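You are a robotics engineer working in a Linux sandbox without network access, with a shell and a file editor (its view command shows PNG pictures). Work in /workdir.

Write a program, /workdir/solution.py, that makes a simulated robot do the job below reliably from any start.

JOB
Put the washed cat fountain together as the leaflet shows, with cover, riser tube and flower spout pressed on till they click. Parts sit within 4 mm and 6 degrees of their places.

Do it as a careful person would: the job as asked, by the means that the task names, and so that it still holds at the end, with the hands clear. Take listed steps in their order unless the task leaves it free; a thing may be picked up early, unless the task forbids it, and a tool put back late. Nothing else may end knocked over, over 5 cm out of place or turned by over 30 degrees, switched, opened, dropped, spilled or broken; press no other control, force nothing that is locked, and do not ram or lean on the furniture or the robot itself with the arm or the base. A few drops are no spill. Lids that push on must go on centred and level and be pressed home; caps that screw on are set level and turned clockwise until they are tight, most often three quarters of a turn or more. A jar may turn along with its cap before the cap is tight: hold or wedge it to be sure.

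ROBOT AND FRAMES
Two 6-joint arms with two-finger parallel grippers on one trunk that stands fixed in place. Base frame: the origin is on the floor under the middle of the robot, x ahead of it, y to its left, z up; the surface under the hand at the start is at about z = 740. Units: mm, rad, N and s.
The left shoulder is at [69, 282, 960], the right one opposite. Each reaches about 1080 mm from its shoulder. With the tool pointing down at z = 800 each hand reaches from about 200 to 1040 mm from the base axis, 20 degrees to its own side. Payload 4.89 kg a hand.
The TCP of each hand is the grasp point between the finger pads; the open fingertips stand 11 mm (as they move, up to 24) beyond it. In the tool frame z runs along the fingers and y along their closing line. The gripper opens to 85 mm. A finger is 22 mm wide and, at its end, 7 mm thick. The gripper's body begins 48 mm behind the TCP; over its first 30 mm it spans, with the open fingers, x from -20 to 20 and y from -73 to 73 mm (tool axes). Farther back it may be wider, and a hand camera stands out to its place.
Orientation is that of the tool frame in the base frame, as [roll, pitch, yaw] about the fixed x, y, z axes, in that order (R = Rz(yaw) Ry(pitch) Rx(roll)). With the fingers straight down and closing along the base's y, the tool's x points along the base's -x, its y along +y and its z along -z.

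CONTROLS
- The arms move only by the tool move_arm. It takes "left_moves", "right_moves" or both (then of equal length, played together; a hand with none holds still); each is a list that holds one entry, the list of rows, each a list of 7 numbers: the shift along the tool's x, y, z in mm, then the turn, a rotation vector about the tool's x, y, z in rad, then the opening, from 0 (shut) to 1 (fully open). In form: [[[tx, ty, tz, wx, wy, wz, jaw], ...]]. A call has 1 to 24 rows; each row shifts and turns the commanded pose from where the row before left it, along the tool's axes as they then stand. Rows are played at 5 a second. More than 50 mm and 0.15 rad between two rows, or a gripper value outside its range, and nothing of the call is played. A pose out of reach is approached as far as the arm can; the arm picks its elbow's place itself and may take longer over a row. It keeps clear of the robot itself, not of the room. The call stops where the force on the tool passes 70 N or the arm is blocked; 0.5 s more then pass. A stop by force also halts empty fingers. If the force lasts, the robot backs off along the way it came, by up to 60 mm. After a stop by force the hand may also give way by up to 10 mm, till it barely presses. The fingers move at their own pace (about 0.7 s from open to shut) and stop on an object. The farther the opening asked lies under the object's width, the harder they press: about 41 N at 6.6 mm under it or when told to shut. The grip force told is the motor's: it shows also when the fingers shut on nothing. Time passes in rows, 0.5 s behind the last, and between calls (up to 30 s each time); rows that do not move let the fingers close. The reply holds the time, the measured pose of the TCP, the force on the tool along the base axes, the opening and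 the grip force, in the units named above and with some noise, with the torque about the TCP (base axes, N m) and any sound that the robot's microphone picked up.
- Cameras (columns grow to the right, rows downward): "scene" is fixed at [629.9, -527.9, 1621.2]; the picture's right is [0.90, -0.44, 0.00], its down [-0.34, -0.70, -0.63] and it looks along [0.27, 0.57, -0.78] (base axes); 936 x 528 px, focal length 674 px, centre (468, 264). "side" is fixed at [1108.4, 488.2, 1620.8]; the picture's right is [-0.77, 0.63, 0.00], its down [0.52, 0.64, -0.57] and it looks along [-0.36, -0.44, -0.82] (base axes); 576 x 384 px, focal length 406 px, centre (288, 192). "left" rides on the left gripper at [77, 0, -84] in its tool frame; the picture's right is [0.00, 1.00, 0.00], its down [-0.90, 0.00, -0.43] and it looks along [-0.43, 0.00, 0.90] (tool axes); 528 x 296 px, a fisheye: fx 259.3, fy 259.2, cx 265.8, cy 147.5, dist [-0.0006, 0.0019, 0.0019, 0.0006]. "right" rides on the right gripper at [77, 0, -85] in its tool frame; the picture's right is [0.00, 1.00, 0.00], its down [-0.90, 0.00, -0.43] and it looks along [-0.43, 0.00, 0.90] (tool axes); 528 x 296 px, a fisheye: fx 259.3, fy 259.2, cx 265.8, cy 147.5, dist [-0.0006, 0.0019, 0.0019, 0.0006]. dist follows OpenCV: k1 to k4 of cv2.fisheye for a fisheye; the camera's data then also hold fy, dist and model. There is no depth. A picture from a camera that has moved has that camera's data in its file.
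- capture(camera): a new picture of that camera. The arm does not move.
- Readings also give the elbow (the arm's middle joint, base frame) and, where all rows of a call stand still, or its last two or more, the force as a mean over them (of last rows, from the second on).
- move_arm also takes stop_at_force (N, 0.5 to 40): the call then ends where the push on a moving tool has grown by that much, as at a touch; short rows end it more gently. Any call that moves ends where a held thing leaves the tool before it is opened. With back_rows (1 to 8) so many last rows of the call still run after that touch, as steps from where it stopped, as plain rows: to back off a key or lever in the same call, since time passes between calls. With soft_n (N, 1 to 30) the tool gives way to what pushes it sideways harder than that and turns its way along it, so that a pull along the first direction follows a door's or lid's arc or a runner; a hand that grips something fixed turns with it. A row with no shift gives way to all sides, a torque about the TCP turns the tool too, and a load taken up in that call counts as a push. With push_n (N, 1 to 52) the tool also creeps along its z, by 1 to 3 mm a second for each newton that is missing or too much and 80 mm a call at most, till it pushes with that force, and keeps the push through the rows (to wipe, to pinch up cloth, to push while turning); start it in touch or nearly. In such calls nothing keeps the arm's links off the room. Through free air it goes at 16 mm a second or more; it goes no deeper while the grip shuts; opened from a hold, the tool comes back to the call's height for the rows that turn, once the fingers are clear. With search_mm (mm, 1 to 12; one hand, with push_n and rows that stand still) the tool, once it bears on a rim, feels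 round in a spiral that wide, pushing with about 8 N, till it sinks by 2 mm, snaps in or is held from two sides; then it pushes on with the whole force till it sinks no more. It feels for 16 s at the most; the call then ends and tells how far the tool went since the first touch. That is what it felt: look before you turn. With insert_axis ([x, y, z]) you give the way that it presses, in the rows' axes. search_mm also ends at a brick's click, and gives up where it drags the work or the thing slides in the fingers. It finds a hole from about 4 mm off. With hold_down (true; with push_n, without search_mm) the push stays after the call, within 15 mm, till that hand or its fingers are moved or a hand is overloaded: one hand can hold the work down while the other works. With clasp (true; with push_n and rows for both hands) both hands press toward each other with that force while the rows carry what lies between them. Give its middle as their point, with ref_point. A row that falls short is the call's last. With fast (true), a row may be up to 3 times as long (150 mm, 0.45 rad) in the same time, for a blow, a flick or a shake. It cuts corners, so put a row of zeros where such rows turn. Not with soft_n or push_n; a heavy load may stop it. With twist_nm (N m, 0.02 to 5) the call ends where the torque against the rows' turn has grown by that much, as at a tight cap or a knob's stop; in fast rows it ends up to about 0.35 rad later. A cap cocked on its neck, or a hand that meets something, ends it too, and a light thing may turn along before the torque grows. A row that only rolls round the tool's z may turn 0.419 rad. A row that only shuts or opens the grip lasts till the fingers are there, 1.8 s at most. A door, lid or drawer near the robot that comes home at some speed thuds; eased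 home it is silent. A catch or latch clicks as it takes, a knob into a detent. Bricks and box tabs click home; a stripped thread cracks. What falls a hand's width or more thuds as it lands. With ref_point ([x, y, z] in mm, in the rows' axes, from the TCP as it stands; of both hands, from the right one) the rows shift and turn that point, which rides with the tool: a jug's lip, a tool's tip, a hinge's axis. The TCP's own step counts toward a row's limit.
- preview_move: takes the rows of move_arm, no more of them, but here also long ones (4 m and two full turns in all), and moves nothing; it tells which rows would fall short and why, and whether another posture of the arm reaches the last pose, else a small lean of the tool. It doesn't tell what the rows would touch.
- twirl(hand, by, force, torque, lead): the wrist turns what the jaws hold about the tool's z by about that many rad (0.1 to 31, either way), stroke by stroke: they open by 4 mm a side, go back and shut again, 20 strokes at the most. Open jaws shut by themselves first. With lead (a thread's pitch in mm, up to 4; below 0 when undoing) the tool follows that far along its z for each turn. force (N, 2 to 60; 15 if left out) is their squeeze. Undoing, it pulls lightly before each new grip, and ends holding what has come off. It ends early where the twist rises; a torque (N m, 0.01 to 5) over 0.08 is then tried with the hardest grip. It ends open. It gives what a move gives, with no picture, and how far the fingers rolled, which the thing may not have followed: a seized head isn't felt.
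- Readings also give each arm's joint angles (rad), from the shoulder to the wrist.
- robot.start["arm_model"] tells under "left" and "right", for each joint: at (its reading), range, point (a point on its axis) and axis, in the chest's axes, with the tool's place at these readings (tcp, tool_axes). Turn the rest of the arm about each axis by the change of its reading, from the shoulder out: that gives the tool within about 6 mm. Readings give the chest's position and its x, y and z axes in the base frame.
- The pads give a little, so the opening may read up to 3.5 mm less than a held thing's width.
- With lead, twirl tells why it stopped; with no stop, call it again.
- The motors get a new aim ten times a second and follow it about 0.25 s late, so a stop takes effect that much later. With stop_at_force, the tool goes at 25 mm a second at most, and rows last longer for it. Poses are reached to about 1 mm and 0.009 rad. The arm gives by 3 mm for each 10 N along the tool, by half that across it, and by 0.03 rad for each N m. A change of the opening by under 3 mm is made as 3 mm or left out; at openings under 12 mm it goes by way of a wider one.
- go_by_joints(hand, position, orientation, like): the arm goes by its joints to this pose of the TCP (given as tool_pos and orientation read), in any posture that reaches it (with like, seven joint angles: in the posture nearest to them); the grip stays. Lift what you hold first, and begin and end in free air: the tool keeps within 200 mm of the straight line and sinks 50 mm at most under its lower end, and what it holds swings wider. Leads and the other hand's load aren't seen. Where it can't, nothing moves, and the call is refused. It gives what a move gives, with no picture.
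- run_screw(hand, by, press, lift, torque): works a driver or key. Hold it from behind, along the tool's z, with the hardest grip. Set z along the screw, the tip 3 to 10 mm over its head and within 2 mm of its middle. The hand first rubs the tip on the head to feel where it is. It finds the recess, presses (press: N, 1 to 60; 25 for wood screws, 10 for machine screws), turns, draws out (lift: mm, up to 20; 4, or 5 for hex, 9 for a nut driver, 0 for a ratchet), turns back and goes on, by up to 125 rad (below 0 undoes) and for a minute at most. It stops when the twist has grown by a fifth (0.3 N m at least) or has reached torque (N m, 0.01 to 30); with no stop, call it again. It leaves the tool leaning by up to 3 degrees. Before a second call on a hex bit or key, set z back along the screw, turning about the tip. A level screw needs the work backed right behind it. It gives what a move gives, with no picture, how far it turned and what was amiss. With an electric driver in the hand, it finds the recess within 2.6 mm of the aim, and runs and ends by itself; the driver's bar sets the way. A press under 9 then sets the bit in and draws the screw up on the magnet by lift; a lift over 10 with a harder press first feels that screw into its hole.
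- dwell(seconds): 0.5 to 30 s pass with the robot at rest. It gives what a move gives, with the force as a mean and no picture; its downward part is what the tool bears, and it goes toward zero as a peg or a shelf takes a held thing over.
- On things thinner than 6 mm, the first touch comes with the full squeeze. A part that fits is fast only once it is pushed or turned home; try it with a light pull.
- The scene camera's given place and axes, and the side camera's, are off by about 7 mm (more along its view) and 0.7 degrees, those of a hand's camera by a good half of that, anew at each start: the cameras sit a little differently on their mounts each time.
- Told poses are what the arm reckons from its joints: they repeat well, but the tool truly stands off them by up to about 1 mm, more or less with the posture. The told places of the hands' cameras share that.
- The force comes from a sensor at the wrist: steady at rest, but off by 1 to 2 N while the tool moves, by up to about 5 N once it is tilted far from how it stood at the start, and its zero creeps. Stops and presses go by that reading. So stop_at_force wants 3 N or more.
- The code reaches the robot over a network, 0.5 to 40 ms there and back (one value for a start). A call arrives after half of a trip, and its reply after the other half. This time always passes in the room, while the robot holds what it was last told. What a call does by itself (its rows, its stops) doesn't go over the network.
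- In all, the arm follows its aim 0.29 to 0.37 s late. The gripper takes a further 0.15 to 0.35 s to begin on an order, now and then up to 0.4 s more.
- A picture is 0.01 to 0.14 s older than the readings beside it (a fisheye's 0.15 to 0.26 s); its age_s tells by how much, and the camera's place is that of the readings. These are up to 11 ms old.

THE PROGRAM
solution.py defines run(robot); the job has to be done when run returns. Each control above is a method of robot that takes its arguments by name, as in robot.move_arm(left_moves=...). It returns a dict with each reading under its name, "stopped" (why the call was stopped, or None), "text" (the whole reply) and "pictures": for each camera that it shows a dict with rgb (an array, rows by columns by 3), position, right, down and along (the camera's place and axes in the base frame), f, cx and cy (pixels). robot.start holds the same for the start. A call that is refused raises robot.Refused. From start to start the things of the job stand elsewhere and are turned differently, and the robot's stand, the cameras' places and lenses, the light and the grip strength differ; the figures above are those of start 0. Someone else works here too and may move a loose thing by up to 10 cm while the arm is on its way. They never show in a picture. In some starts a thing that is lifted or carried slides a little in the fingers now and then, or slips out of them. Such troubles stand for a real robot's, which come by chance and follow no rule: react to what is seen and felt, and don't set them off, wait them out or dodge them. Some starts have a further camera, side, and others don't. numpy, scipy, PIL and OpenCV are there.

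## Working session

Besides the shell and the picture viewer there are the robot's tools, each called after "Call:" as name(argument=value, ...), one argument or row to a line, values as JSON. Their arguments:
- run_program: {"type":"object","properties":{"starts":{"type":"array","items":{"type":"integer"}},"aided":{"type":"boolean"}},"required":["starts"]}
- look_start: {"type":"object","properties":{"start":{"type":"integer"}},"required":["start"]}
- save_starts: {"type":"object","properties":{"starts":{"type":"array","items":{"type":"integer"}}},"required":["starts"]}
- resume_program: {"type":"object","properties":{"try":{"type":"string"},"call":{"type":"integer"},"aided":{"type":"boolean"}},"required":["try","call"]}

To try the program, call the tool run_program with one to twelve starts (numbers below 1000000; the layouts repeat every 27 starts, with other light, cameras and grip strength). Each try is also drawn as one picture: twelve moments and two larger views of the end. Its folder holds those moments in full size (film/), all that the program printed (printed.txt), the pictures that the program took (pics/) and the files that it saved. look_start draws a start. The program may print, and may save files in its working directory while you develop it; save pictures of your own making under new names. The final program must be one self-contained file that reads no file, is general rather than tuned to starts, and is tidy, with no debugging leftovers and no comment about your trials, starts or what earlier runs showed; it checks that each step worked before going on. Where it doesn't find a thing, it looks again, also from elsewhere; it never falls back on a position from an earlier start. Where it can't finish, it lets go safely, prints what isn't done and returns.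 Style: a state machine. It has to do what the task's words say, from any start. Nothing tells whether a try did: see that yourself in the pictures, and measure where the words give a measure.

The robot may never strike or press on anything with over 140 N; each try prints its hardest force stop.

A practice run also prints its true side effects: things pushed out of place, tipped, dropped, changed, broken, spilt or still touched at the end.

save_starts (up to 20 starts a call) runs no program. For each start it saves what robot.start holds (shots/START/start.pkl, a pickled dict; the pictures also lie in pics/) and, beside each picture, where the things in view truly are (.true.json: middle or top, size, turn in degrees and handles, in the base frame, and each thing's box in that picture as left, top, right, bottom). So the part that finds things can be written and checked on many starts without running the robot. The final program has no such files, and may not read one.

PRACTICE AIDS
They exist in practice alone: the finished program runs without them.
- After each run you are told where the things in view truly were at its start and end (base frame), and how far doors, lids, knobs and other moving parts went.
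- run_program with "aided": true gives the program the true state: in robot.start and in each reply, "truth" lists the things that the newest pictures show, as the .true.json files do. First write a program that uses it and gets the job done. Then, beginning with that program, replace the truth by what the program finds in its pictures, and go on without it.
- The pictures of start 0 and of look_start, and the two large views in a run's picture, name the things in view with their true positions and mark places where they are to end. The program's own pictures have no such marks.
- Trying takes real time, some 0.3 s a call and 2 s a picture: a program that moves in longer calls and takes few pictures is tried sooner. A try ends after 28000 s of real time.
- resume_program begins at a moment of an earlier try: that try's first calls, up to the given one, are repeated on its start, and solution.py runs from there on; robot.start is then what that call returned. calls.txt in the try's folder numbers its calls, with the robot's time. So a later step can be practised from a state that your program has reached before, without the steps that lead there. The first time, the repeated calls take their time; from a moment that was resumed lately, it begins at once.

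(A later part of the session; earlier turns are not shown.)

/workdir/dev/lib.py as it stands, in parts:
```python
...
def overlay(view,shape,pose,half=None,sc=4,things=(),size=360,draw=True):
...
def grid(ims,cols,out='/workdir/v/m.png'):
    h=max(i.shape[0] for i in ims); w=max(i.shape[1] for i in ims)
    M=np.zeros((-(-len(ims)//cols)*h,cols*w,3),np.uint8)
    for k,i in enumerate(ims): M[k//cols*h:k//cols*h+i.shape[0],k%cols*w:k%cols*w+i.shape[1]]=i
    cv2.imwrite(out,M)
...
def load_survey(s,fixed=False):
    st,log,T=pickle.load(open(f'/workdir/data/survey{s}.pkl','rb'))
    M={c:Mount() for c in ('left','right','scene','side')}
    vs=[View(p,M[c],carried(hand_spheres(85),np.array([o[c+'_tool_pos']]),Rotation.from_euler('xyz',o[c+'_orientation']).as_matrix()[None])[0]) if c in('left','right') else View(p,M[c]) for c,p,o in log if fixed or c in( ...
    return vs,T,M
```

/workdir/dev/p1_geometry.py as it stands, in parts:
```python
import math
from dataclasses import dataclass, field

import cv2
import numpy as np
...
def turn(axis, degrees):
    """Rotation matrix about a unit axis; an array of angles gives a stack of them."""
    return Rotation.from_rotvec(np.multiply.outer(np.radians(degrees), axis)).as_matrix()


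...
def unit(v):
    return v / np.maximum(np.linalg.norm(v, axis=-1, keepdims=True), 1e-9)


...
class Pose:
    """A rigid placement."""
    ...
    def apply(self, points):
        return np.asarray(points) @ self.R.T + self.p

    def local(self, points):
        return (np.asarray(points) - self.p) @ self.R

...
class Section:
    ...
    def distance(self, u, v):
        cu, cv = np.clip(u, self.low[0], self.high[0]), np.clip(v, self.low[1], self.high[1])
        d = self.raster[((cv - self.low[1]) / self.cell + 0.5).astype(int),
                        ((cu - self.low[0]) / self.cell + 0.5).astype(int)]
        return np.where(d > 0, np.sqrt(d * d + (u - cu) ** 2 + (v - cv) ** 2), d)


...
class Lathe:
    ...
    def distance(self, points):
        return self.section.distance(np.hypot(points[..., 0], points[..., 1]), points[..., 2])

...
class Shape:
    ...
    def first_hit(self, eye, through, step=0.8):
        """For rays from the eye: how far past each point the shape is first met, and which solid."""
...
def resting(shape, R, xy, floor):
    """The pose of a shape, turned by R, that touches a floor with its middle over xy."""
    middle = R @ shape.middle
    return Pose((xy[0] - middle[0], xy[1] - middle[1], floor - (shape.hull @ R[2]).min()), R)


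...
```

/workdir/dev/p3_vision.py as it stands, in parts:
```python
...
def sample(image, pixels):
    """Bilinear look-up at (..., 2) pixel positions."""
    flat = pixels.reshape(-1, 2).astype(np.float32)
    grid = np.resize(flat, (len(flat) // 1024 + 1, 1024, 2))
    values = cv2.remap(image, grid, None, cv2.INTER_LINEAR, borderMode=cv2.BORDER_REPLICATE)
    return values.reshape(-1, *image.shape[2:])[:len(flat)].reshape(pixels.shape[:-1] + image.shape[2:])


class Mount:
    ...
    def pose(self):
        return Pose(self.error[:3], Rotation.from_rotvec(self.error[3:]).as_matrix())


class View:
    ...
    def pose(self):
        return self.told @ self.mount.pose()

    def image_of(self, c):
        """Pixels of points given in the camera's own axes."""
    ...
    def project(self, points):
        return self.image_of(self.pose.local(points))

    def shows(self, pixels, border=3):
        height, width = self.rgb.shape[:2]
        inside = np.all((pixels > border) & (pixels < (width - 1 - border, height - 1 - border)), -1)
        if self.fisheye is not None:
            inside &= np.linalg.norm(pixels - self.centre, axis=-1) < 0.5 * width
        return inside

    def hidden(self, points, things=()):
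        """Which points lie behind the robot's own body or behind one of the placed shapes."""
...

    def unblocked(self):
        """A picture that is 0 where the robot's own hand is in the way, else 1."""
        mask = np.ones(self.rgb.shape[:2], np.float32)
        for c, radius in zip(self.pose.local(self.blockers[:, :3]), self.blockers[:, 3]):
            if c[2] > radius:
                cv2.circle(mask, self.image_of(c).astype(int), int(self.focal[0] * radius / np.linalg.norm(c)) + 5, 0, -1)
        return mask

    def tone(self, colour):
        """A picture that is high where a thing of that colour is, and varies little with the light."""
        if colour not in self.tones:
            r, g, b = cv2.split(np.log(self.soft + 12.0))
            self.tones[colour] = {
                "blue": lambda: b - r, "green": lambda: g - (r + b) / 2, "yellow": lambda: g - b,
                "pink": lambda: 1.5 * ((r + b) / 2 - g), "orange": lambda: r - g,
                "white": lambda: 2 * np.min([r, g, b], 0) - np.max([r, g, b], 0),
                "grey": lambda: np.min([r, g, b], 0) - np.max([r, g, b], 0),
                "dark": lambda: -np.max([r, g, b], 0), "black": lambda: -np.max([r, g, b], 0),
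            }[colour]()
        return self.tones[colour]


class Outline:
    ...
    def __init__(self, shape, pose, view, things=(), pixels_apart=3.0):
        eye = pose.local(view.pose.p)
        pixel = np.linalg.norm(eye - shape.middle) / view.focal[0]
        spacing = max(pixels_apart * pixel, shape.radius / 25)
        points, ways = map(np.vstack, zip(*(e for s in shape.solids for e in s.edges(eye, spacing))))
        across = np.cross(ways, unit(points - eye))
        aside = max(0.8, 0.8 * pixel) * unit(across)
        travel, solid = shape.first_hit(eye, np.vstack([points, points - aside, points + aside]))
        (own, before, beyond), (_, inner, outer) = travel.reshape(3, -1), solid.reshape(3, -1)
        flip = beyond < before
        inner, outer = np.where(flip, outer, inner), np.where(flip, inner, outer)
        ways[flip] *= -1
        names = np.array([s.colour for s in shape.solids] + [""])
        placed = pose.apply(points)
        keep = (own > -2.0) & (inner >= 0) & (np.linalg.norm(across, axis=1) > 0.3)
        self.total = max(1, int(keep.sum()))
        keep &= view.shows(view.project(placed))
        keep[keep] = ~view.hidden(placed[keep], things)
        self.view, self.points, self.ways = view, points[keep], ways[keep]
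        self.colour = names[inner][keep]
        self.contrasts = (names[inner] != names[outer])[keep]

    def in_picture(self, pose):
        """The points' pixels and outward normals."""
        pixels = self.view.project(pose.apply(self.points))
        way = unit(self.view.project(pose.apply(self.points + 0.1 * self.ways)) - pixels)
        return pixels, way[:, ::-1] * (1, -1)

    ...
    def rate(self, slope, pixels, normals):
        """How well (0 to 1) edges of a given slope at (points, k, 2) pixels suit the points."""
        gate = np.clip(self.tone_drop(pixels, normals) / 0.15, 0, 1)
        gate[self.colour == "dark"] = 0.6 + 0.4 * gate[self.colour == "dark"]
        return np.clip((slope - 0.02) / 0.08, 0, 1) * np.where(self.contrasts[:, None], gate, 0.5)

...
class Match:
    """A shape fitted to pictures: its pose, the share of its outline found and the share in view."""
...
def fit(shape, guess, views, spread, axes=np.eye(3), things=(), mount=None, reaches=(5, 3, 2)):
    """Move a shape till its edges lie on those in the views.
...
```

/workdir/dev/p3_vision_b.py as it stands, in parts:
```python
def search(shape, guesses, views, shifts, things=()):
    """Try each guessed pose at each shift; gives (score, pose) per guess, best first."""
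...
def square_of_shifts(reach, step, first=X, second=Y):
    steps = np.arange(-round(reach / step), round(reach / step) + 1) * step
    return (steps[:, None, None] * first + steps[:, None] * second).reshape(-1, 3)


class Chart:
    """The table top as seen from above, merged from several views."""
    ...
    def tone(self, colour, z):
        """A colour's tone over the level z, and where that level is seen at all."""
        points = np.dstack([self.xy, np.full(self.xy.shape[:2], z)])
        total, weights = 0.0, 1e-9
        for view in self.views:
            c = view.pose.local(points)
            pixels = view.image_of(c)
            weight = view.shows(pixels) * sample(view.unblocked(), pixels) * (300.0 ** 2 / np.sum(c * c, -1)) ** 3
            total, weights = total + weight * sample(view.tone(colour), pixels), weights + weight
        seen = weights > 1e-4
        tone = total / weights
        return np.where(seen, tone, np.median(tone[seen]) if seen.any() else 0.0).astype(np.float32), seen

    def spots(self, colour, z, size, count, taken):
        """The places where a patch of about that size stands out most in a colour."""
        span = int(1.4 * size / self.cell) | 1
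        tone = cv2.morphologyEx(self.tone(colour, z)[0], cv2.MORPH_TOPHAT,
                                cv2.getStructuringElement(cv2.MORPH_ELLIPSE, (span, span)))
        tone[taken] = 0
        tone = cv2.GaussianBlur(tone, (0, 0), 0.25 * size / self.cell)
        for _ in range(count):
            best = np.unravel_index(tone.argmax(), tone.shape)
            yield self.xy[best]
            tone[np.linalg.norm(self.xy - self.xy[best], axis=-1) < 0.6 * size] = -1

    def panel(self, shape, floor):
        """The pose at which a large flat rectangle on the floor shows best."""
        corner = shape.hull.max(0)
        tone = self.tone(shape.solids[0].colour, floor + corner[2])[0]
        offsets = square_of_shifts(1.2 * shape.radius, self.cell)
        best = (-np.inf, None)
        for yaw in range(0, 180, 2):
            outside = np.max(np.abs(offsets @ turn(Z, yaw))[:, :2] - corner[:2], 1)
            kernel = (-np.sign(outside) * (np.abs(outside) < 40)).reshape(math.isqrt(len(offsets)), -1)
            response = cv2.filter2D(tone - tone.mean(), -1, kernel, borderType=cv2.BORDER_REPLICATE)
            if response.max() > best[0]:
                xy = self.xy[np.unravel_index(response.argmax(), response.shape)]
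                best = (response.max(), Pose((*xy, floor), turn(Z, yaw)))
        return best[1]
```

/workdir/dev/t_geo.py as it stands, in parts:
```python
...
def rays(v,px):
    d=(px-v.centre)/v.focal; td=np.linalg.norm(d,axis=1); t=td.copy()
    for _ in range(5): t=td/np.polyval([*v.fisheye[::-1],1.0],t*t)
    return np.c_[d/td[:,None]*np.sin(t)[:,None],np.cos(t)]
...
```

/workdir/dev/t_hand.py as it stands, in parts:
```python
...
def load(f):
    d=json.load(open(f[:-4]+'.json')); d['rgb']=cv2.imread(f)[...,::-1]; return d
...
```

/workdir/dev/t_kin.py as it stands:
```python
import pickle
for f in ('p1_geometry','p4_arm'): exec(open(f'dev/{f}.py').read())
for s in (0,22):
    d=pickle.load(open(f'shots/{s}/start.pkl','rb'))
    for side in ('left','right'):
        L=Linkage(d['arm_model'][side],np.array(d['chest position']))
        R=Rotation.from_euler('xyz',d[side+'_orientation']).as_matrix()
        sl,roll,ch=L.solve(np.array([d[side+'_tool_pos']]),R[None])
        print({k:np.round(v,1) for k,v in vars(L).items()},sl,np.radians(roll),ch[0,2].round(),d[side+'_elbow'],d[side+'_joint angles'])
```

```bash
cd /workdir; cat > dev/t_find.py <<'E'
exec(open('/workdir/dev/lib.py').read())
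K={'fountain basin':(BASIN,'blue',170,[(0,0)],180,40),'drinking dish':(DISH,'white',170,[(0,0)],0,8),'flower spout':(FLOWER,'pink',50,[(0,0)],60,14),
'impeller cover':(COVER,'green',32,[(0,0)],0,14),'riser tube':(TUBE,'white',28,[(0,0),(90,0)],0,12),'pump impeller':(IMPELLER,'orange',20,[(0,0),(86,45)],90,22),
'fountain pump':(PUMP,'dark',44,[(0,0)],180,20),'carbon filter ring':(RING,'dark',56,[(0,0)],0,10)}
def truthpose(n,t):
    return np.array(t['centre'])
for s in (map(int,sys.argv[1:]) if len(sys.argv)>1 else range(27)):
    vs,T,M=load_survey(s); t0=time.time()
    b=T['drying board']; B=Pose([*b['centre'][:2],740],turn(Z,b['yaw']))
    gs=[B@Pose(R=turn(Z,side))@resting(LEAFLET,turn(X,60),(0,262),0) for side in (0,180)]
    L=search(LEAFLET,gs,vs,square_of_shifts(150,4,B.R[:,0],B.R[:,1])[np.abs(square_of_shifts(150,4)[:,1])<30])[0][1]
    things=[]; out=[]
    for n,(sh,col,size,rests,sym,h) in K.items():
        ch=Chart(vs,B.p[:2]-(300,480),B.p[:2]+(300,480),max(2.5,size/20))
        pts=np.dstack([ch.xy,np.full(ch.xy.shape[:2],755.)])
        taken=L.local(pts)[...,2]<15
        taken&=np.abs(L.local(pts)[...,0])<240
        for s2,p2 in things: taken|=np.linalg.norm(ch.xy-p2.apply(s2.middle)[:2],axis=-1)<s2.hull[:,0].max()+4
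        res=[]
        for xy in ch.spots(col,750+h,size,3,taken):
            floor=749.6 if BOARD.distance(B.local([[*xy,745]]))[0]<5 else 740
            gs=[resting(sh,turn(Z,y)@turn(Y,t)@turn(Z,sp),xy,floor) for t,sp in rests for y in (np.arange(0,360,20) if t else np.arange(0,sym or 1,15))]
            near=sorted([v for v in vs if v.shows(v.project(np.array([*xy,floor])),10) and not v.hidden(np.array([[*xy,floor+10]]))[0]],key=lambda v:np.linalg.norm(v.pose.p-[*xy,floor]))[:2]
            sc,p=search(sh,gs,near,square_of_shifts(8+size/12,1.5),things)[0]
            m=fit(sh,p,near,[3,3,0.3,0.1,0.1,8],things=things,reaches=(3,2)) if near else Match(p,0,0)
            res.append((sc,m.score,np.linalg.norm(m.pose.apply(sh.middle)[:2]-T[n]['centre'][:2]),m.pose))
        k=int(np.argmax([r[0]+r[1] for r in res])); sc,ms,err,p=res[k]
        things.append((sh,p))
        alt=max([r[0]+r[1] for j,r in enumerate(res) if j!=k])/2
        out.append('%s#%d %.2f/%.2f e%.0f%s'%(n.split()[-1][:4],k,(sc+ms)/2,alt,err,'!!' if err>14 or abs(p.tilt-T[n]['tilt'])>20 else ''))
    print(s,' '.join(out),'t%.0f'%(time.time()-t0),flush=True)
E
(python dev/t_find.py $(seq 0 13) > v/a.txt &  python dev/t_find.py $(seq 14 26) > v/b.txt; wait); cat v/a.txt v/b.txt
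```

```text
0 basi#0 0.67/0.06 e3 dish#1 0.14/0.11 e538!! spou#0 0.20/0.06 e36!! cove#0 0.82/0.68 e4 tube#0 0.84/0.82 e3 impe#0 0.72/0.50 e4 pump#0 0.70/0.45 e3 ring#1 0.48/0.33 e8 t19
1 basi#0 0.73/0.08 e3 dish#2 0.08/0.07 e488!! spou#0 0.80/0.63 e6 cove#0 0.60/0.58 e5 tube#2 0.50/0.43 e242!! impe#0 0.79/0.34 e5 pump#0 0.76/0.47 e5 ring#0 0.61/0.28 e4 t19
2 basi#0 0.50/0.06 e3 dish#1 0.77/0.13 e4 spou#0 0.74/0.53 e9 cove#2 0.62/0.62 e5 tube#0 0.31/0.29 e131!! impe#0 0.66/0.27 e4 pump#0 0.43/0.42 e3 ring#0 0.47/0.25 e9 t14
3 basi#0 0.53/0.11 e7 dish#1 0.28/0.16 e12 spou#0 0.71/0.47 e4 cove#0 0.52/0.45 e8 tube#2 0.72/0.39 e5 impe#0 0.60/0.30 e8!! pump#0 0.50/0.48 e13 ring#2 0.54/0.16 e7 t15
4 basi#0 0.72/0.14 e1 dish#0 0.81/0.19 e2 spou#2 0.69/0.66 e6 cove#0 0.63/0.52 e3 tube#0 0.64/0.52 e7 impe#0 0.63/0.31 e7 pump#0 0.64/0.40 e2 ring#0 0.59/0.30 e2 t17
5 basi#0 0.67/0.07 e3 dish#1 0.11/0.11 e509!! spou#0 0.59/0.51 e1 cove#0 0.77/0.58 e2 tube#2 0.85/0.43 e2 impe#0 0.71/0.38 e1 pump#1 0.69/0.48 e4 ring#0 0.56/0.25 e10 t17
6 basi#0 0.49/0.07 e3 dish#0 0.14/0.10 e501!! spou#0 0.18/0.09 e29!! cove#0 0.48/0.47 e4 tube#2 0.32/0.29 e269!! impe#0 0.60/0.31 e4 pump#0 0.57/0.46 e7 ring#2 0.46/0.23 e14!! t13
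7 basi#0 0.56/0.08 e5 dish#0 0.12/0.11 e518!! spou#1 0.85/0.71 e4 cove#0 0.84/0.83 e4 tube#1 0.70/0.70 e4 impe#0 0.79/0.79 e4 pump#0 0.75/0.41 e4 ring#0 0.26/0.25 e491!! t15
8 basi#0 0.47/0.11 e2 dish#1 0.65/0.12 e7 spou#0 0.66/0.42 e2 cove#0 0.78/0.63 e2 tube#0 0.86/0.85 e2 impe#0 0.71/0.70 e3 pump#0 0.57/0.53 e3 ring#0 0.51/0.35 e3 t17
9 basi#0 0.67/0.10 e3 dish#2 0.78/0.20 e5 spou#0 0.78/0.64 e2 cove#0 0.71/0.60 e3 tube#1 0.45/0.36 e147!! impe#2 0.70/0.70 e2 pump#0 0.71/0.43 e2 ring#0 0.61/0.31 e1 t19
10 basi#0 0.44/0.09 e4 dish#2 0.20/0.11 e524!! spou#0 0.77/0.41 e9 cove#0 0.51/0.50 e3 tube#2 0.44/0.36 e349!! impe#1 0.33/0.33 e382!! pump#0 0.67/0.41 e8 ring#0 0.51/0.22 e11 t17
11 basi#0 0.69/0.08 e4 dish#0 0.52/0.14 e2 spou#0 0.68/0.45 e3 cove#0 0.60/0.56 e5 tube#2 0.62/0.47 e7 impe#0 0.45/0.33 e9!! pump#0 0.66/0.43 e6 ring#0 0.54/0.31 e3 t16
12 basi#0 0.48/0.08 e7 dish#0 0.18/0.08 e545!! spou#1 0.60/0.51 e5 cove#0 0.64/0.61 e9 tube#0 0.69/0.45 e11 impe#0 0.51/0.36 e7 pump#0 0.51/0.40 e3 ring#2 0.20/0.19 e528!! t19
13 basi#0 0.53/0.17 e1 dish#1 0.52/0.13 e1 spou#0 0.81/0.42 e6 cove#0 0.55/0.50 e5 tube#2 0.38/0.36 e193!! impe#1 0.64/0.64 e5 pump#0 0.59/0.55 e7 ring#1 0.52/0.24 e7 t19
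14 basi#0 0.46/0.17 e8 dish#1 0.62/0.19 e2 spou#1 0.65/0.52 e6 cove#0 0.47/0.45 e3 tube#1 0.87/0.87 e8 impe#0 0.61/0.40 e8 pump#0 0.74/0.45 e7 ring#0 0.47/0.16 e2 t21
15 basi#0 0.62/0.07 e6 dish#2 0.16/0.09 e497!! spou#1 0.71/0.44 e2 cove#0 0.67/0.56 e4 tube#1 0.40/0.37 e236!! impe#1 0.34/0.31 e323!! pump#0 0.61/0.41 e5 ring#0 0.42/0.26 e12 t20
16 basi#0 0.49/0.05 e8 dish#1 0.10/0.06 e532!! spou#0 0.44/0.15 e6 cove#1 0.12/0.12 e195!! tube#0 0.38/0.35 e224!! impe#0 0.63/0.35 e5 pump#0 0.51/0.47 e6 ring#0 0.52/0.36 e14 t16
17 basi#0 0.49/0.10 e5 dish#0 0.67/0.16 e7 spou#0 0.74/0.42 e10 cove#0 0.52/0.50 e10 tube#1 0.63/0.57 e10 impe#0 0.60/0.35 e9 pump#0 0.72/0.40 e7 ring#1 0.40/0.29 e10 t16
18 basi#0 0.56/0.08 e7 dish#1 0.16/0.14 e532!! spou#0 0.75/0.53 e5 cove#0 0.60/0.52 e5 tube#0 0.94/0.93 e7 impe#1 0.71/0.63 e8 pump#0 0.69/0.48 e7 ring#0 0.54/0.23 e18!! t15
19 basi#0 0.53/0.13 e7 dish#1 0.73/0.12 e5 spou#1 0.82/0.74 e1 cove#0 0.78/0.65 e5 tube#1 0.90/0.52 e2 impe#0 0.72/0.41 e2 pump#1 0.45/0.44 e29!! ring#0 0.61/0.43 e5 t13
20 basi#0 0.66/0.09 e4 dish#1 0.46/0.12 e7 spou#0 0.76/0.64 e3 cove#0 0.72/0.70 e3 tube#1 0.71/0.39 e4 impe#0 0.71/0.71 e2 pump#0 0.74/0.44 e4 ring#1 0.43/0.18 e15!! t12
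21 basi#0 0.58/0.09 e5 dish#0 0.72/0.11 e6 spou#0 0.65/0.47 e2 cove#0 0.65/0.60 e3 tube#0 0.45/0.30 e121!! impe#0 0.66/0.62 e4 pump#0 0.63/0.52 e4 ring#0 0.52/0.20 e13 t18
22 basi#0 0.59/0.07 e5 dish#2 0.71/0.12 e7 spou#1 0.65/0.54 e6 cove#0 0.74/0.74 e7 tube#2 0.77/0.69 e7 impe#2 0.69/0.64 e5!! pump#1 0.74/0.43 e7 ring#0 0.61/0.28 e13 t14
23 basi#0 0.76/0.10 e2 dish#0 0.15/0.12 e482!! spou#0 0.72/0.33 e2 cove#0 0.14/0.14 e402!! tube#2 0.40/0.39 e321!! impe#1 0.80/0.79 e2 pump#0 0.73/0.49 e3 ring#0 0.64/0.26 e2 t14
24 basi#0 0.47/0.08 e5 dish#2 0.15/0.12 e417!! spou#0 0.75/0.53 e3 cove#1 0.12/0.11 e53!! tube#2 0.49/0.26 e6 impe#0 0.57/0.31 e6 pump#0 0.49/0.37 e5 ring#2 0.24/0.20 e213!! t16
25 basi#0 0.37/0.10 e1 dish#2 0.43/0.17 e1 spou#0 0.59/0.40 e9 cove#0 0.66/0.55 e7 tube#2 0.33/0.23 e203!! impe#0 0.73/0.40 e10!! pump#2 0.53/0.12 e746!! ring#2 0.13/0.04 e269!! t15
26 basi#0 0.54/0.11 e5 dish#1 0.22/0.15 e518!! spou#1 0.28/0.10 e10 cove#0 0.55/0.55 e9 tube#1 0.41/0.28 e207!! impe#0 0.58/0.20 e4!! pump#0 0.67/0.46 e5 ring#0 0.53/0.22 e8 t20
```

```bash
cd /workdir; cat > dev/t_ch.py <<'E'
exec(open('/workdir/dev/lib.py').read())
ims=[]
for s in map(int,sys.argv[1:]):
    vs,T,M=load_survey(s); b=np.array(T['drying board']['centre'][:2])
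    ch=Chart(vs,b-(300,480),b+(300,480),2.5)
    for col in ('white','dark','orange'):
        t,seen=ch.tone(col,760); lo,hi=np.percentile(t,[0.02,99.98])
        ims.append(cv2.cvtColor(np.clip((t-lo)/(hi-lo)*255,0,255).astype(np.uint8),cv2.COLOR_GRAY2BGR))
grid(ims,3)
E
python dev/t_ch.py 0 10 25
```

```text
(no output)
```

View /workdir/v/m.png

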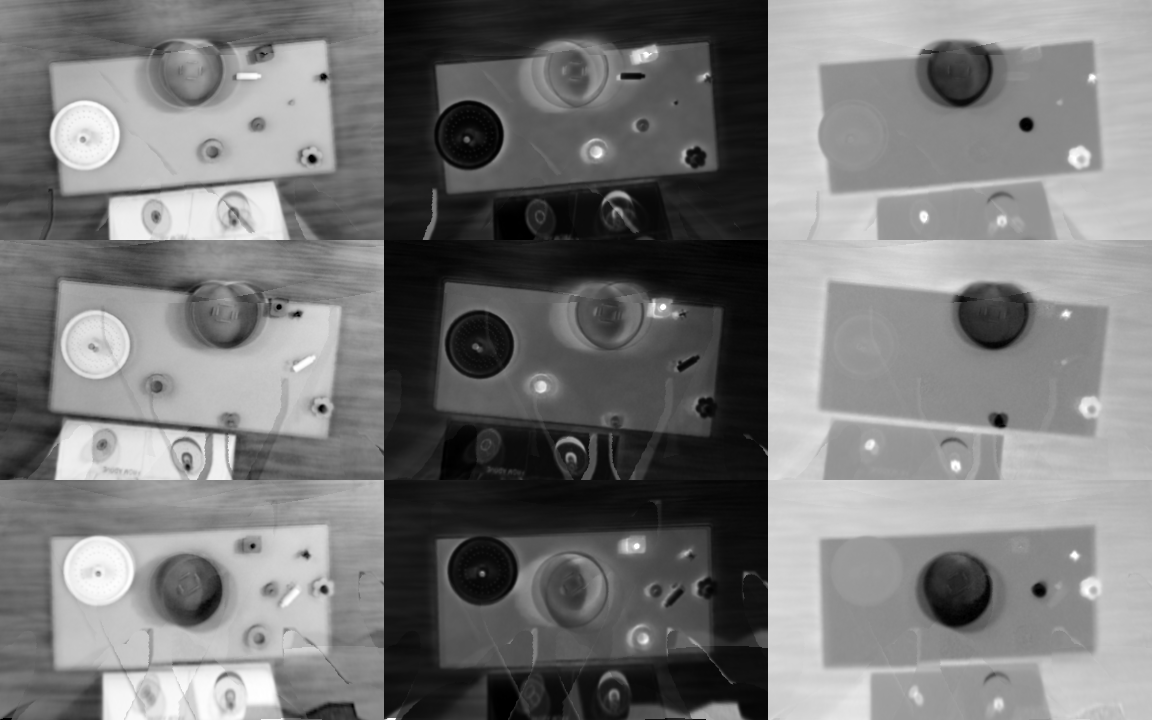

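```bash
cd /workdir; python - <<'E'
p='/workdir/dev/p3_vision_b.py'; s=open(p).read()
s=s.replace('''        tone = cv2.morphologyEx(self.tone(colour, z)[0], cv2.MORPH_TOPHAT,
''','''        tone = self.tone(colour, z)
        tone = cv2.morphologyEx(np.maximum(tone, np.percentile(tone[~taken], 70)), cv2.MORPH_TOPHAT,
''')
s=s.replace('''"""A colour's tone over the level z, and where that level is seen at all."""''','''"""A colour's tone over the level z; near views count most."""''')
s=s.replace('.astype(np.float32), seen','.astype(np.float32)').replace('floor + corner[2])[0]','floor + corner[2])')
s=s.replace("weight = view.shows(pixels) * sample(view.unblocked(), pixels) *","weight = sample(view.unblocked, pixels) * view.shows(pixels) *")
open(p,'w').write(s)
p='/workdir/dev/p3_vision.py'; s=open(p).read()
a=s.index('    def unblocked'); b=s.index('    def tone(self, colour)')
s=s[:a]+'''    @cached_property
    def unblocked(self):
        """A picture that fades from 1 to 0 toward its border and toward the robot's own hand."""
        rows, columns = np.indices(self.rgb.shape[:2])
        mask = self.shows(np.dstack([columns, rows])).astype(np.uint8)
        for c, radius in zip(self.told.local(self.blockers[:, :3]), self.blockers[:, 3] + 4.0):
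            if c[2] > radius:
                cv2.circle(mask, self.image_of(c).astype(int), int(self.focal[0] * radius / np.linalg.norm(c)), 0, -1)
        return np.minimum(cv2.distanceTransform(mask, cv2.DIST_L2, 3) / 25, 1) ** 2

'''+s[b:]
open(p,'w').write(s)
p='/workdir/dev/p1_geometry.py'; s=open(p).read()
s=s.replace("from dataclasses import dataclass, field\n","from dataclasses import dataclass, field\nfrom functools import cached_property\n")
open(p,'w').write(s)
p='/workdir/dev/t_find.py'; s=open(p).read()
s=s.replace("    things=[]; out=[]\n","""    things=[]; out=[]
    t=T['fountain basin']; d=T['drinking dish']
    if os.environ.get('CAL'):
      for c in ('left','right'):
        mine=[v for v in vs if v.mount is M[c]]
        for it in range(2):
          fit(BOARD,B,mine,[.1,.1,.1,.01,.01,.3],mount=M[c],reaches=(8,4,3))
""")
s=s.replace("if err>14 or abs(p.tilt-T[n]['tilt'])>20 else ''))","if err>14 else '?' if abs(p.tilt-T[n]['tilt'])>20 else ''))")
s=s.replace("alt=max([r[0]+r[1] for j,r in enumerate(res) if j!=k])/2","alt=max([0]+[r[0]+r[1] for j,r in enumerate(res) if r[2]>size*.6+10])/2")
s=s.replace("'%s#%d %.2f/%.2f e%.0f%s'%(n.split()[-1][:4],k,(sc+ms)/2,alt,","'%s%d %.0f/%.0f e%.0f%s'%(n.split()[-1][:2],k,(sc+ms)*50,alt*100,")
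open(p,'w').write(s)
E
export CAL=1; (python dev/t_find.py $(seq 0 13) > v/a.txt &  python dev/t_find.py $(seq 14 26) > v/b.txt; wait); cat v/a.txt v/b.txt
```

```text
0 ba0 60/5 e2 di0 78/0 e3 sp0 81/0 e3 co0 81/0 e1 tu0 84/0 e3 im1 70/0 e2 pu0 72/43 e1 ri0 50/25 e10 t17
1 ba0 64/0 e0 di0 76/7 e2 sp0 77/0 e3 co0 76/0 e2 tu0 85/37 e3 im1 80/0 e3 pu0 74/45 e3 ri0 59/23 e1 t13
2 ba0 70/0 e0 di0 77/0 e1 sp0 76/0 e4 co0 79/0 e1 tu0 83/33 e2 im2 73/22 e3 pu0 65/40 e1 ri0 60/29 e1 t13
3 ba0 70/0 e1 di0 76/16 e3 sp0 68/0 e2 co0 78/0 e1 tu1 91/0 e1 im0 72/0 e1 pu0 73/46 e1 ri0 57/11 e0 t12
4 ba0 71/0 e3 di0 80/13 e3 sp0 80/0 e1 co0 79/0 e1 tu0 85/0 e1 im0 76/31 e1 pu0 75/42 e2 ri0 58/22 e1 t12
5 ba0 52/7 e1 di0 79/12 e3 sp0 65/0 e3 co0 72/0 e2 tu1 88/0 e2 im2 67/0 e2 pu2 66/51 e1 ri0 57/47 e11 t13
6 ba0 71/0 e1 di0 76/14 e1 sp0 80/0 e0 co0 76/0 e1 tu0 88/0 e1 im0 61/0 e2 pu0 56/43 e3 ri0 55/35 e0 t16
7 ba0 69/0 e1 di0 77/10 e2 sp1 68/0 e4 co0 83/0 e2 tu1 84/43 e1 im0 77/0 e3 pu0 71/48 e3 ri0 53/32 e13 t13
8 ba0 60/0 e1 di0 77/15 e2 sp0 66/0 e4 co0 80/0 e3 tu1 91/45 e3 im0 72/4 e4 pu0 75/43 e1 ri0 55/41 e0 t13
9 ba0 65/0 e1 di0 77/19 e2 sp0 79/0 e1 co0 78/0 e0 tu2 43/43 e237!! im1 72/40 e3 pu0 69/45 e2 ri0 61/24 e1 t15
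10 ba0 65/0 e1 di0 78/11 e2 sp0 75/0 e3 co0 80/0 e1 tu0 90/0 e3 im0 64/34 e2 pu0 68/38 e2 ri0 56/20 e0 t15
11 ba0 71/0 e1 di0 73/0 e3 sp0 78/0 e2 co0 76/0 e1 tu1 84/0 e2 im2 46/0 e1 pu0 70/46 e1 ri0 50/31 e12 t13
12 ba0 69/0 e0 di0 77/18 e2 sp1 64/0 e3 co0 80/0 e1 tu0 71/43 e3 im0 62/0 e1 pu0 69/44 e2 ri0 54/17 e1 t13
13 ba0 73/0 e2 di0 76/19 e2 sp0 83/0 e1 co0 80/0 e1 tu2 83/43 e1 im0 70/27 e1 pu0 78/48 e1 ri0 58/22 e1 t17
14 ba0 71/0 e1 di0 75/12 e2 sp0 61/0 e1 co0 78/0 e1 tu0 79/0 e3 im0 62/22 e2 pu0 74/47 e1 ri0 62/17 e1 t15
15 ba0 65/0 e1 di0 75/0 e1 sp0 80/0 e3 co0 80/0 e2 tu0 83/0 e2 im0 73/0 e3 pu0 67/38 e2 ri0 52/28 e0 t13
16 ba0 62/0 e1 di0 77/16 e1 sp0 76/0 e5 co0 67/0 e4 tu0 79/43 e4 im0 69/23 e3 pu1 57/41 e2 ri0 53/0 e2 t13
17 ba0 72/0 e1 di0 76/7 e2 sp0 80/0 e2 co0 79/0 e1 tu1 80/38 e0 im0 70/0 e1 pu0 74/38 e1 ri0 52/23 e0 t12
18 ba0 62/0 e1 di0 78/8 e1 sp0 79/0 e3 co0 77/0 e1 tu0 95/0 e3 im0 75/0 e3 pu0 76/43 e1 ri0 54/9 e14!! t15
19 ba0 70/0 e0 di0 77/12 e1 sp1 75/0 e3 co0 83/0 e2 tu1 92/0 e3 im0 69/38 e2 pu2 73/44 e1 ri0 57/37 e1 t19
20 ba0 70/0 e1 di0 68/20 e3 sp0 78/0 e2 co0 80/0 e1 tu1 91/0 e1 im1 74/11 e1 pu0 76/41 e0 ri0 54/30 e0 t17
21 ba0 57/0 e1 di0 68/9 e2 sp0 78/0 e5 co0 84/0 e2 tu0 90/0 e2 im0 74/15 e2 pu0 67/50 e3 ri0 66/23 e3 t19
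22 ba0 59/0 e1 di0 78/0 e3 sp0 71/0 e3 co0 78/0 e1 tu0 91/0 e1 im0 67/0 e0 pu1 77/37 e1 ri0 58/31 e15!! t20
23 ba0 68/0 e1 di0 74/0 e1 sp0 82/0 e3 co0 84/0 e2 tu1 91/0 e2 im1 77/0 e2 pu0 70/49 e2 ri0 64/0 e1 t19
24 ba0 65/0 e1 di0 77/13 e3 sp0 75/0 e3 co0 82/0 e1 tu0 82/0 e1 im1 64/0 e12? pu0 70/40 e1 ri0 55/32 e1 t18
25 ba0 66/0 e1 di0 72/0 e2 sp0 75/0 e1 co0 80/0 e1 tu0 91/49 e0 im0 76/0 e10? pu0 73/13 e1 ri1 25/25 e254!! t17
26 ba0 69/0 e1 di0 75/15 e2 sp0 74/0 e1 co0 81/0 e1 tu0 90/0 e1 im0 58/0 e9? pu0 67/47 e1 ri0 53/29 e14 t18
```

```bash
cd /workdir; cat > dev/t_ring.py <<'E'
exec(open('/workdir/dev/lib.py').read())
ims=[]
for s in map(int,sys.argv[1:]):
    vs,T,M=load_survey(s); b=T['drying board']; B=Pose([*b['centre'][:2],740],turn(Z,b['yaw']))
    for c in ('left','right'):
        for it in range(2): fit(BOARD,B,[v for v in vs if v.mount is M[c]],[.1,.1,.1,.01,.01,.3],mount=M[c],reaches=(8,4,3))
    c=np.array(T['carbon filter ring']['centre']); P=Pose([*c[:2],749.6])
    near=sorted([v for v in vs if v.shows(v.project(c),10) and not v.hidden(c[None])[0]],key=lambda v:np.linalg.norm(v.pose.p-c))[:2]
    sc,p=search(RING,[P],near,square_of_shifts(20,1.5))[0]; sc0,_=search(RING,[P],near,square_of_shifts(3,1.5))[0]
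    print(s,'%.2f %.2f'%(sc,sc0),p.p-P.p)
    for v in near[:1]: ims+=[overlay(v,RING,P,draw=False,size=240),overlay(v,RING,p,size=240)]
grid(ims,6)
E
python dev/t_ring.py 0 5 7 11 18 22 26 25 21
```

```text
0 0.58 0.55 [  1.5 -12.    0. ]
5 0.62 0.58 [  1.5 -13.5   0. ]
7 0.58 0.57 [  0.  -13.5   0. ]
11 0.58 0.56 [  3. -12.   0.]
18 0.64 0.56 [  3.  -13.5   0. ]
22 0.58 0.54 [-6. 12.  0.]
26 0.58 0.55 [  4.5 -12.    0. ]
25 0.59 0.59 [ 0.  -1.5  0. ]
21 0.61 0.61 [-1.5 -3.   0. ]
```

View /workdir/v/m.png

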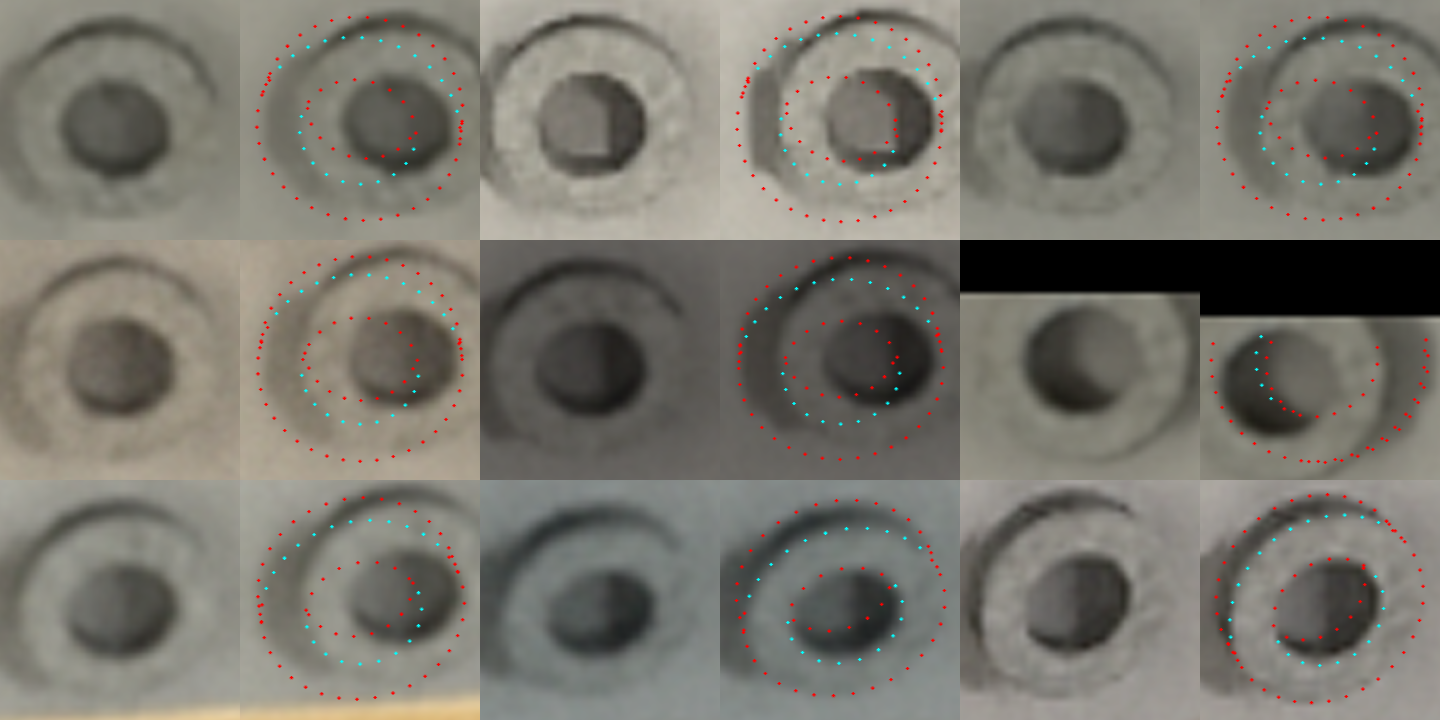

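```bash
cd /workdir; python - <<'E'
p='/workdir/dev/p3_vision.py'; s=open(p).read()
a=s.index('        travel, solid = shape.first_hit'); b=s.index('    def in_picture')
s=s[:a]+'''        rays = np.vstack([points, points - aside, points + aside])
        travel, solid = shape.first_hit(eye, rays)
        colours = np.array([s.colour for s in shape.solids] + ["nothing"])[solid]
        dark = np.flatnonzero(colours == "dark")
        if len(dark):
            hits, up = rays[dark] + (travel[dark, None] - 0.6) * unit(rays[dark] - eye), 0.5 * pose.R[2]
            colours[dark] = np.where(shape.distance(hits + up) - shape.distance(hits - up) > 0.55, "lit", "black")
        (own, before, beyond), (_, inner, outer) = travel.reshape(3, -1), colours.reshape(3, -1)
        flip = beyond < before
        inner, outer = np.where(flip, outer, inner), np.where(flip, inner, outer)
        ways[flip] *= -1
        placed = pose.apply(points)
        keep = (own > -2.0) & (inner != "nothing") & (np.linalg.norm(across, axis=1) > 0.3)
        self.total = max(1, int(keep.sum()))
        keep &= view.shows(view.project(placed))
        keep[keep] = ~view.hidden(placed[keep], things)
        self.view, self.points, self.ways = view, points[keep], ways[keep]
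        self.colour, self.contrasts = inner[keep], (inner != outer)[keep]
        self.either_way = ((inner == "lit") & (outer != "black"))[keep]

'''+s[b:]
s=s.replace('''        gate[self.colour == "dark"] = 0.6 + 0.4 * gate[self.colour == "dark"]
''','''        gate[self.either_way] = 0.7
''')
s=s.replace('''"dark": lambda: -np.max([r, g, b], 0), "black": lambda: -np.max([r, g, b], 0),''','''"lit": lambda: np.max([r, g, b], 0), "black": lambda: -np.max([r, g, b], 0),''')
open(p,'w').write(s)
E
sed -i "s/(PUMP,'dark'/(PUMP,'black'/; s/(RING,'dark'/(RING,'black'/" dev/t_find.py
python dev/t_ring.py 0 5 7 11 18 22 26 25 21
```

```text
0 0.66 0.66 [-1.5  0.   0. ]
5 0.66 0.66 [-1.5  0.   0. ]
7 0.67 0.67 [-1.5  0.   0. ]
11 0.66 0.66 [0. 0. 0.]
18 0.68 0.68 [-1.5 -3.   0. ]
22 0.57 0.57 [1.5 0.  0. ]
26 0.67 0.67 [0. 0. 0.]
25 0.70 0.70 [ 0.  -1.5  0. ]
21 0.72 0.72 [-1.5 -3.   0. ]
```

```bash
cd /workdir
python - <<'E'
import pickle,numpy as np
d=pickle.load(open('/workdir/shots/0/start.pkl','rb'))
print(np.round(np.degrees(d['arm_model']['left']['range'])))
print([k for k in d])
E
grep -h -A3 -i "snap" runs/007_start1/printed.txt | cut -c1-420 | head -12; grep -n "push_n\|search" runs/007_start1/calls.txt | head -3 | cut -c1-300; python dev/t_kin.py | head -1
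```

```text
[[-170.  170.]
 [ -95.  112.]
 [   0.    0.]
 [   2.  164.]
 [ -66.  273.]
 [-170.  170.]
 [-175.  175.]]
['stopped', 'text', 't', 'left_tool_pos', 'left_orientation', 'left_contact_force', 'left_wrist_torque', 'left_width', 'left_finger_force', 'left_joint angles', 'left_elbow', 'right_tool_pos', 'right_orientation', 'right_contact_force', 'right_wrist_torque', 'right_width', 'right_finger_force', 'right_joint angles', 'right_elbow', 'chest position', 'chest axes', 'pictures', 'arm_model']
  push 35 foot z 778.2 [ 1.4        -1.2        -0.78451491] [-4.1  1.9 35.6] 75.7 {'stopped': None, 'heard': 'snap'}
  push 45 foot z 777.4 [ 1.2        -0.7        -1.58451491] [-7.   4.6 44.7] 77.9 {'stopped': None}
   {'name': 'impeller cover', 'centre': [728.0, -70.0, 795.0], 'size': [32.0, 31.0, 25.0], 'yaw': 101.0, 'tilt': 0, 'foot_top_z': [782.0, 807.0]} [728.0, -71.0, 779.0]
riser tube grip [831.8 245.9 806. ] 16.1 [ 0.4  0.5 -0.7]
--
  push 25 foot z 796.8 [ 1.1       -0.7        1.8298266] [-2.2  1.  25.2] 102.3 {'stopped': None, 'heard': 'snap'}
  push 35 foot z 793.7 [ 1.8       -1.2       -1.2701734] [-0.8 -0.2 32. ] 104.5 {'stopped': None}
  push 45 foot z 780.5 [  2.4        -1.3       -14.4701734] [-2.6  0.6 41.5] 106.7 {'stopped': None}
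   {'name': 'riser tube', 'centre': [728.0, -71.0, 827.0], 'size': [16.0, 16.0, 59.0], 'yaw': -83.0, 'tilt': 0, 'foot_top_z': [797.0, 856.0]} [728.0, -71.0, 779.0]
{'shoulder': array([ 60.2, 420. , 960. ]), 'upper': np.float64(425.0), 'fore': np.float64(392.1), 'upper_offset': np.float64(-138.0), 'wrist_offset': np.float64(-134.0), 'wrist': np.float64(100.0), 'tool': np.float64(242.0), 'roll_limit': np.float64(175.0)} [299.76835094] [0.06532683] [  90.  422. 1384.] [91.2, 414.8, 1383.9] [-0.066, 0.072, 0.0, 1.772, 1.843, 1.571, -0.066]
```

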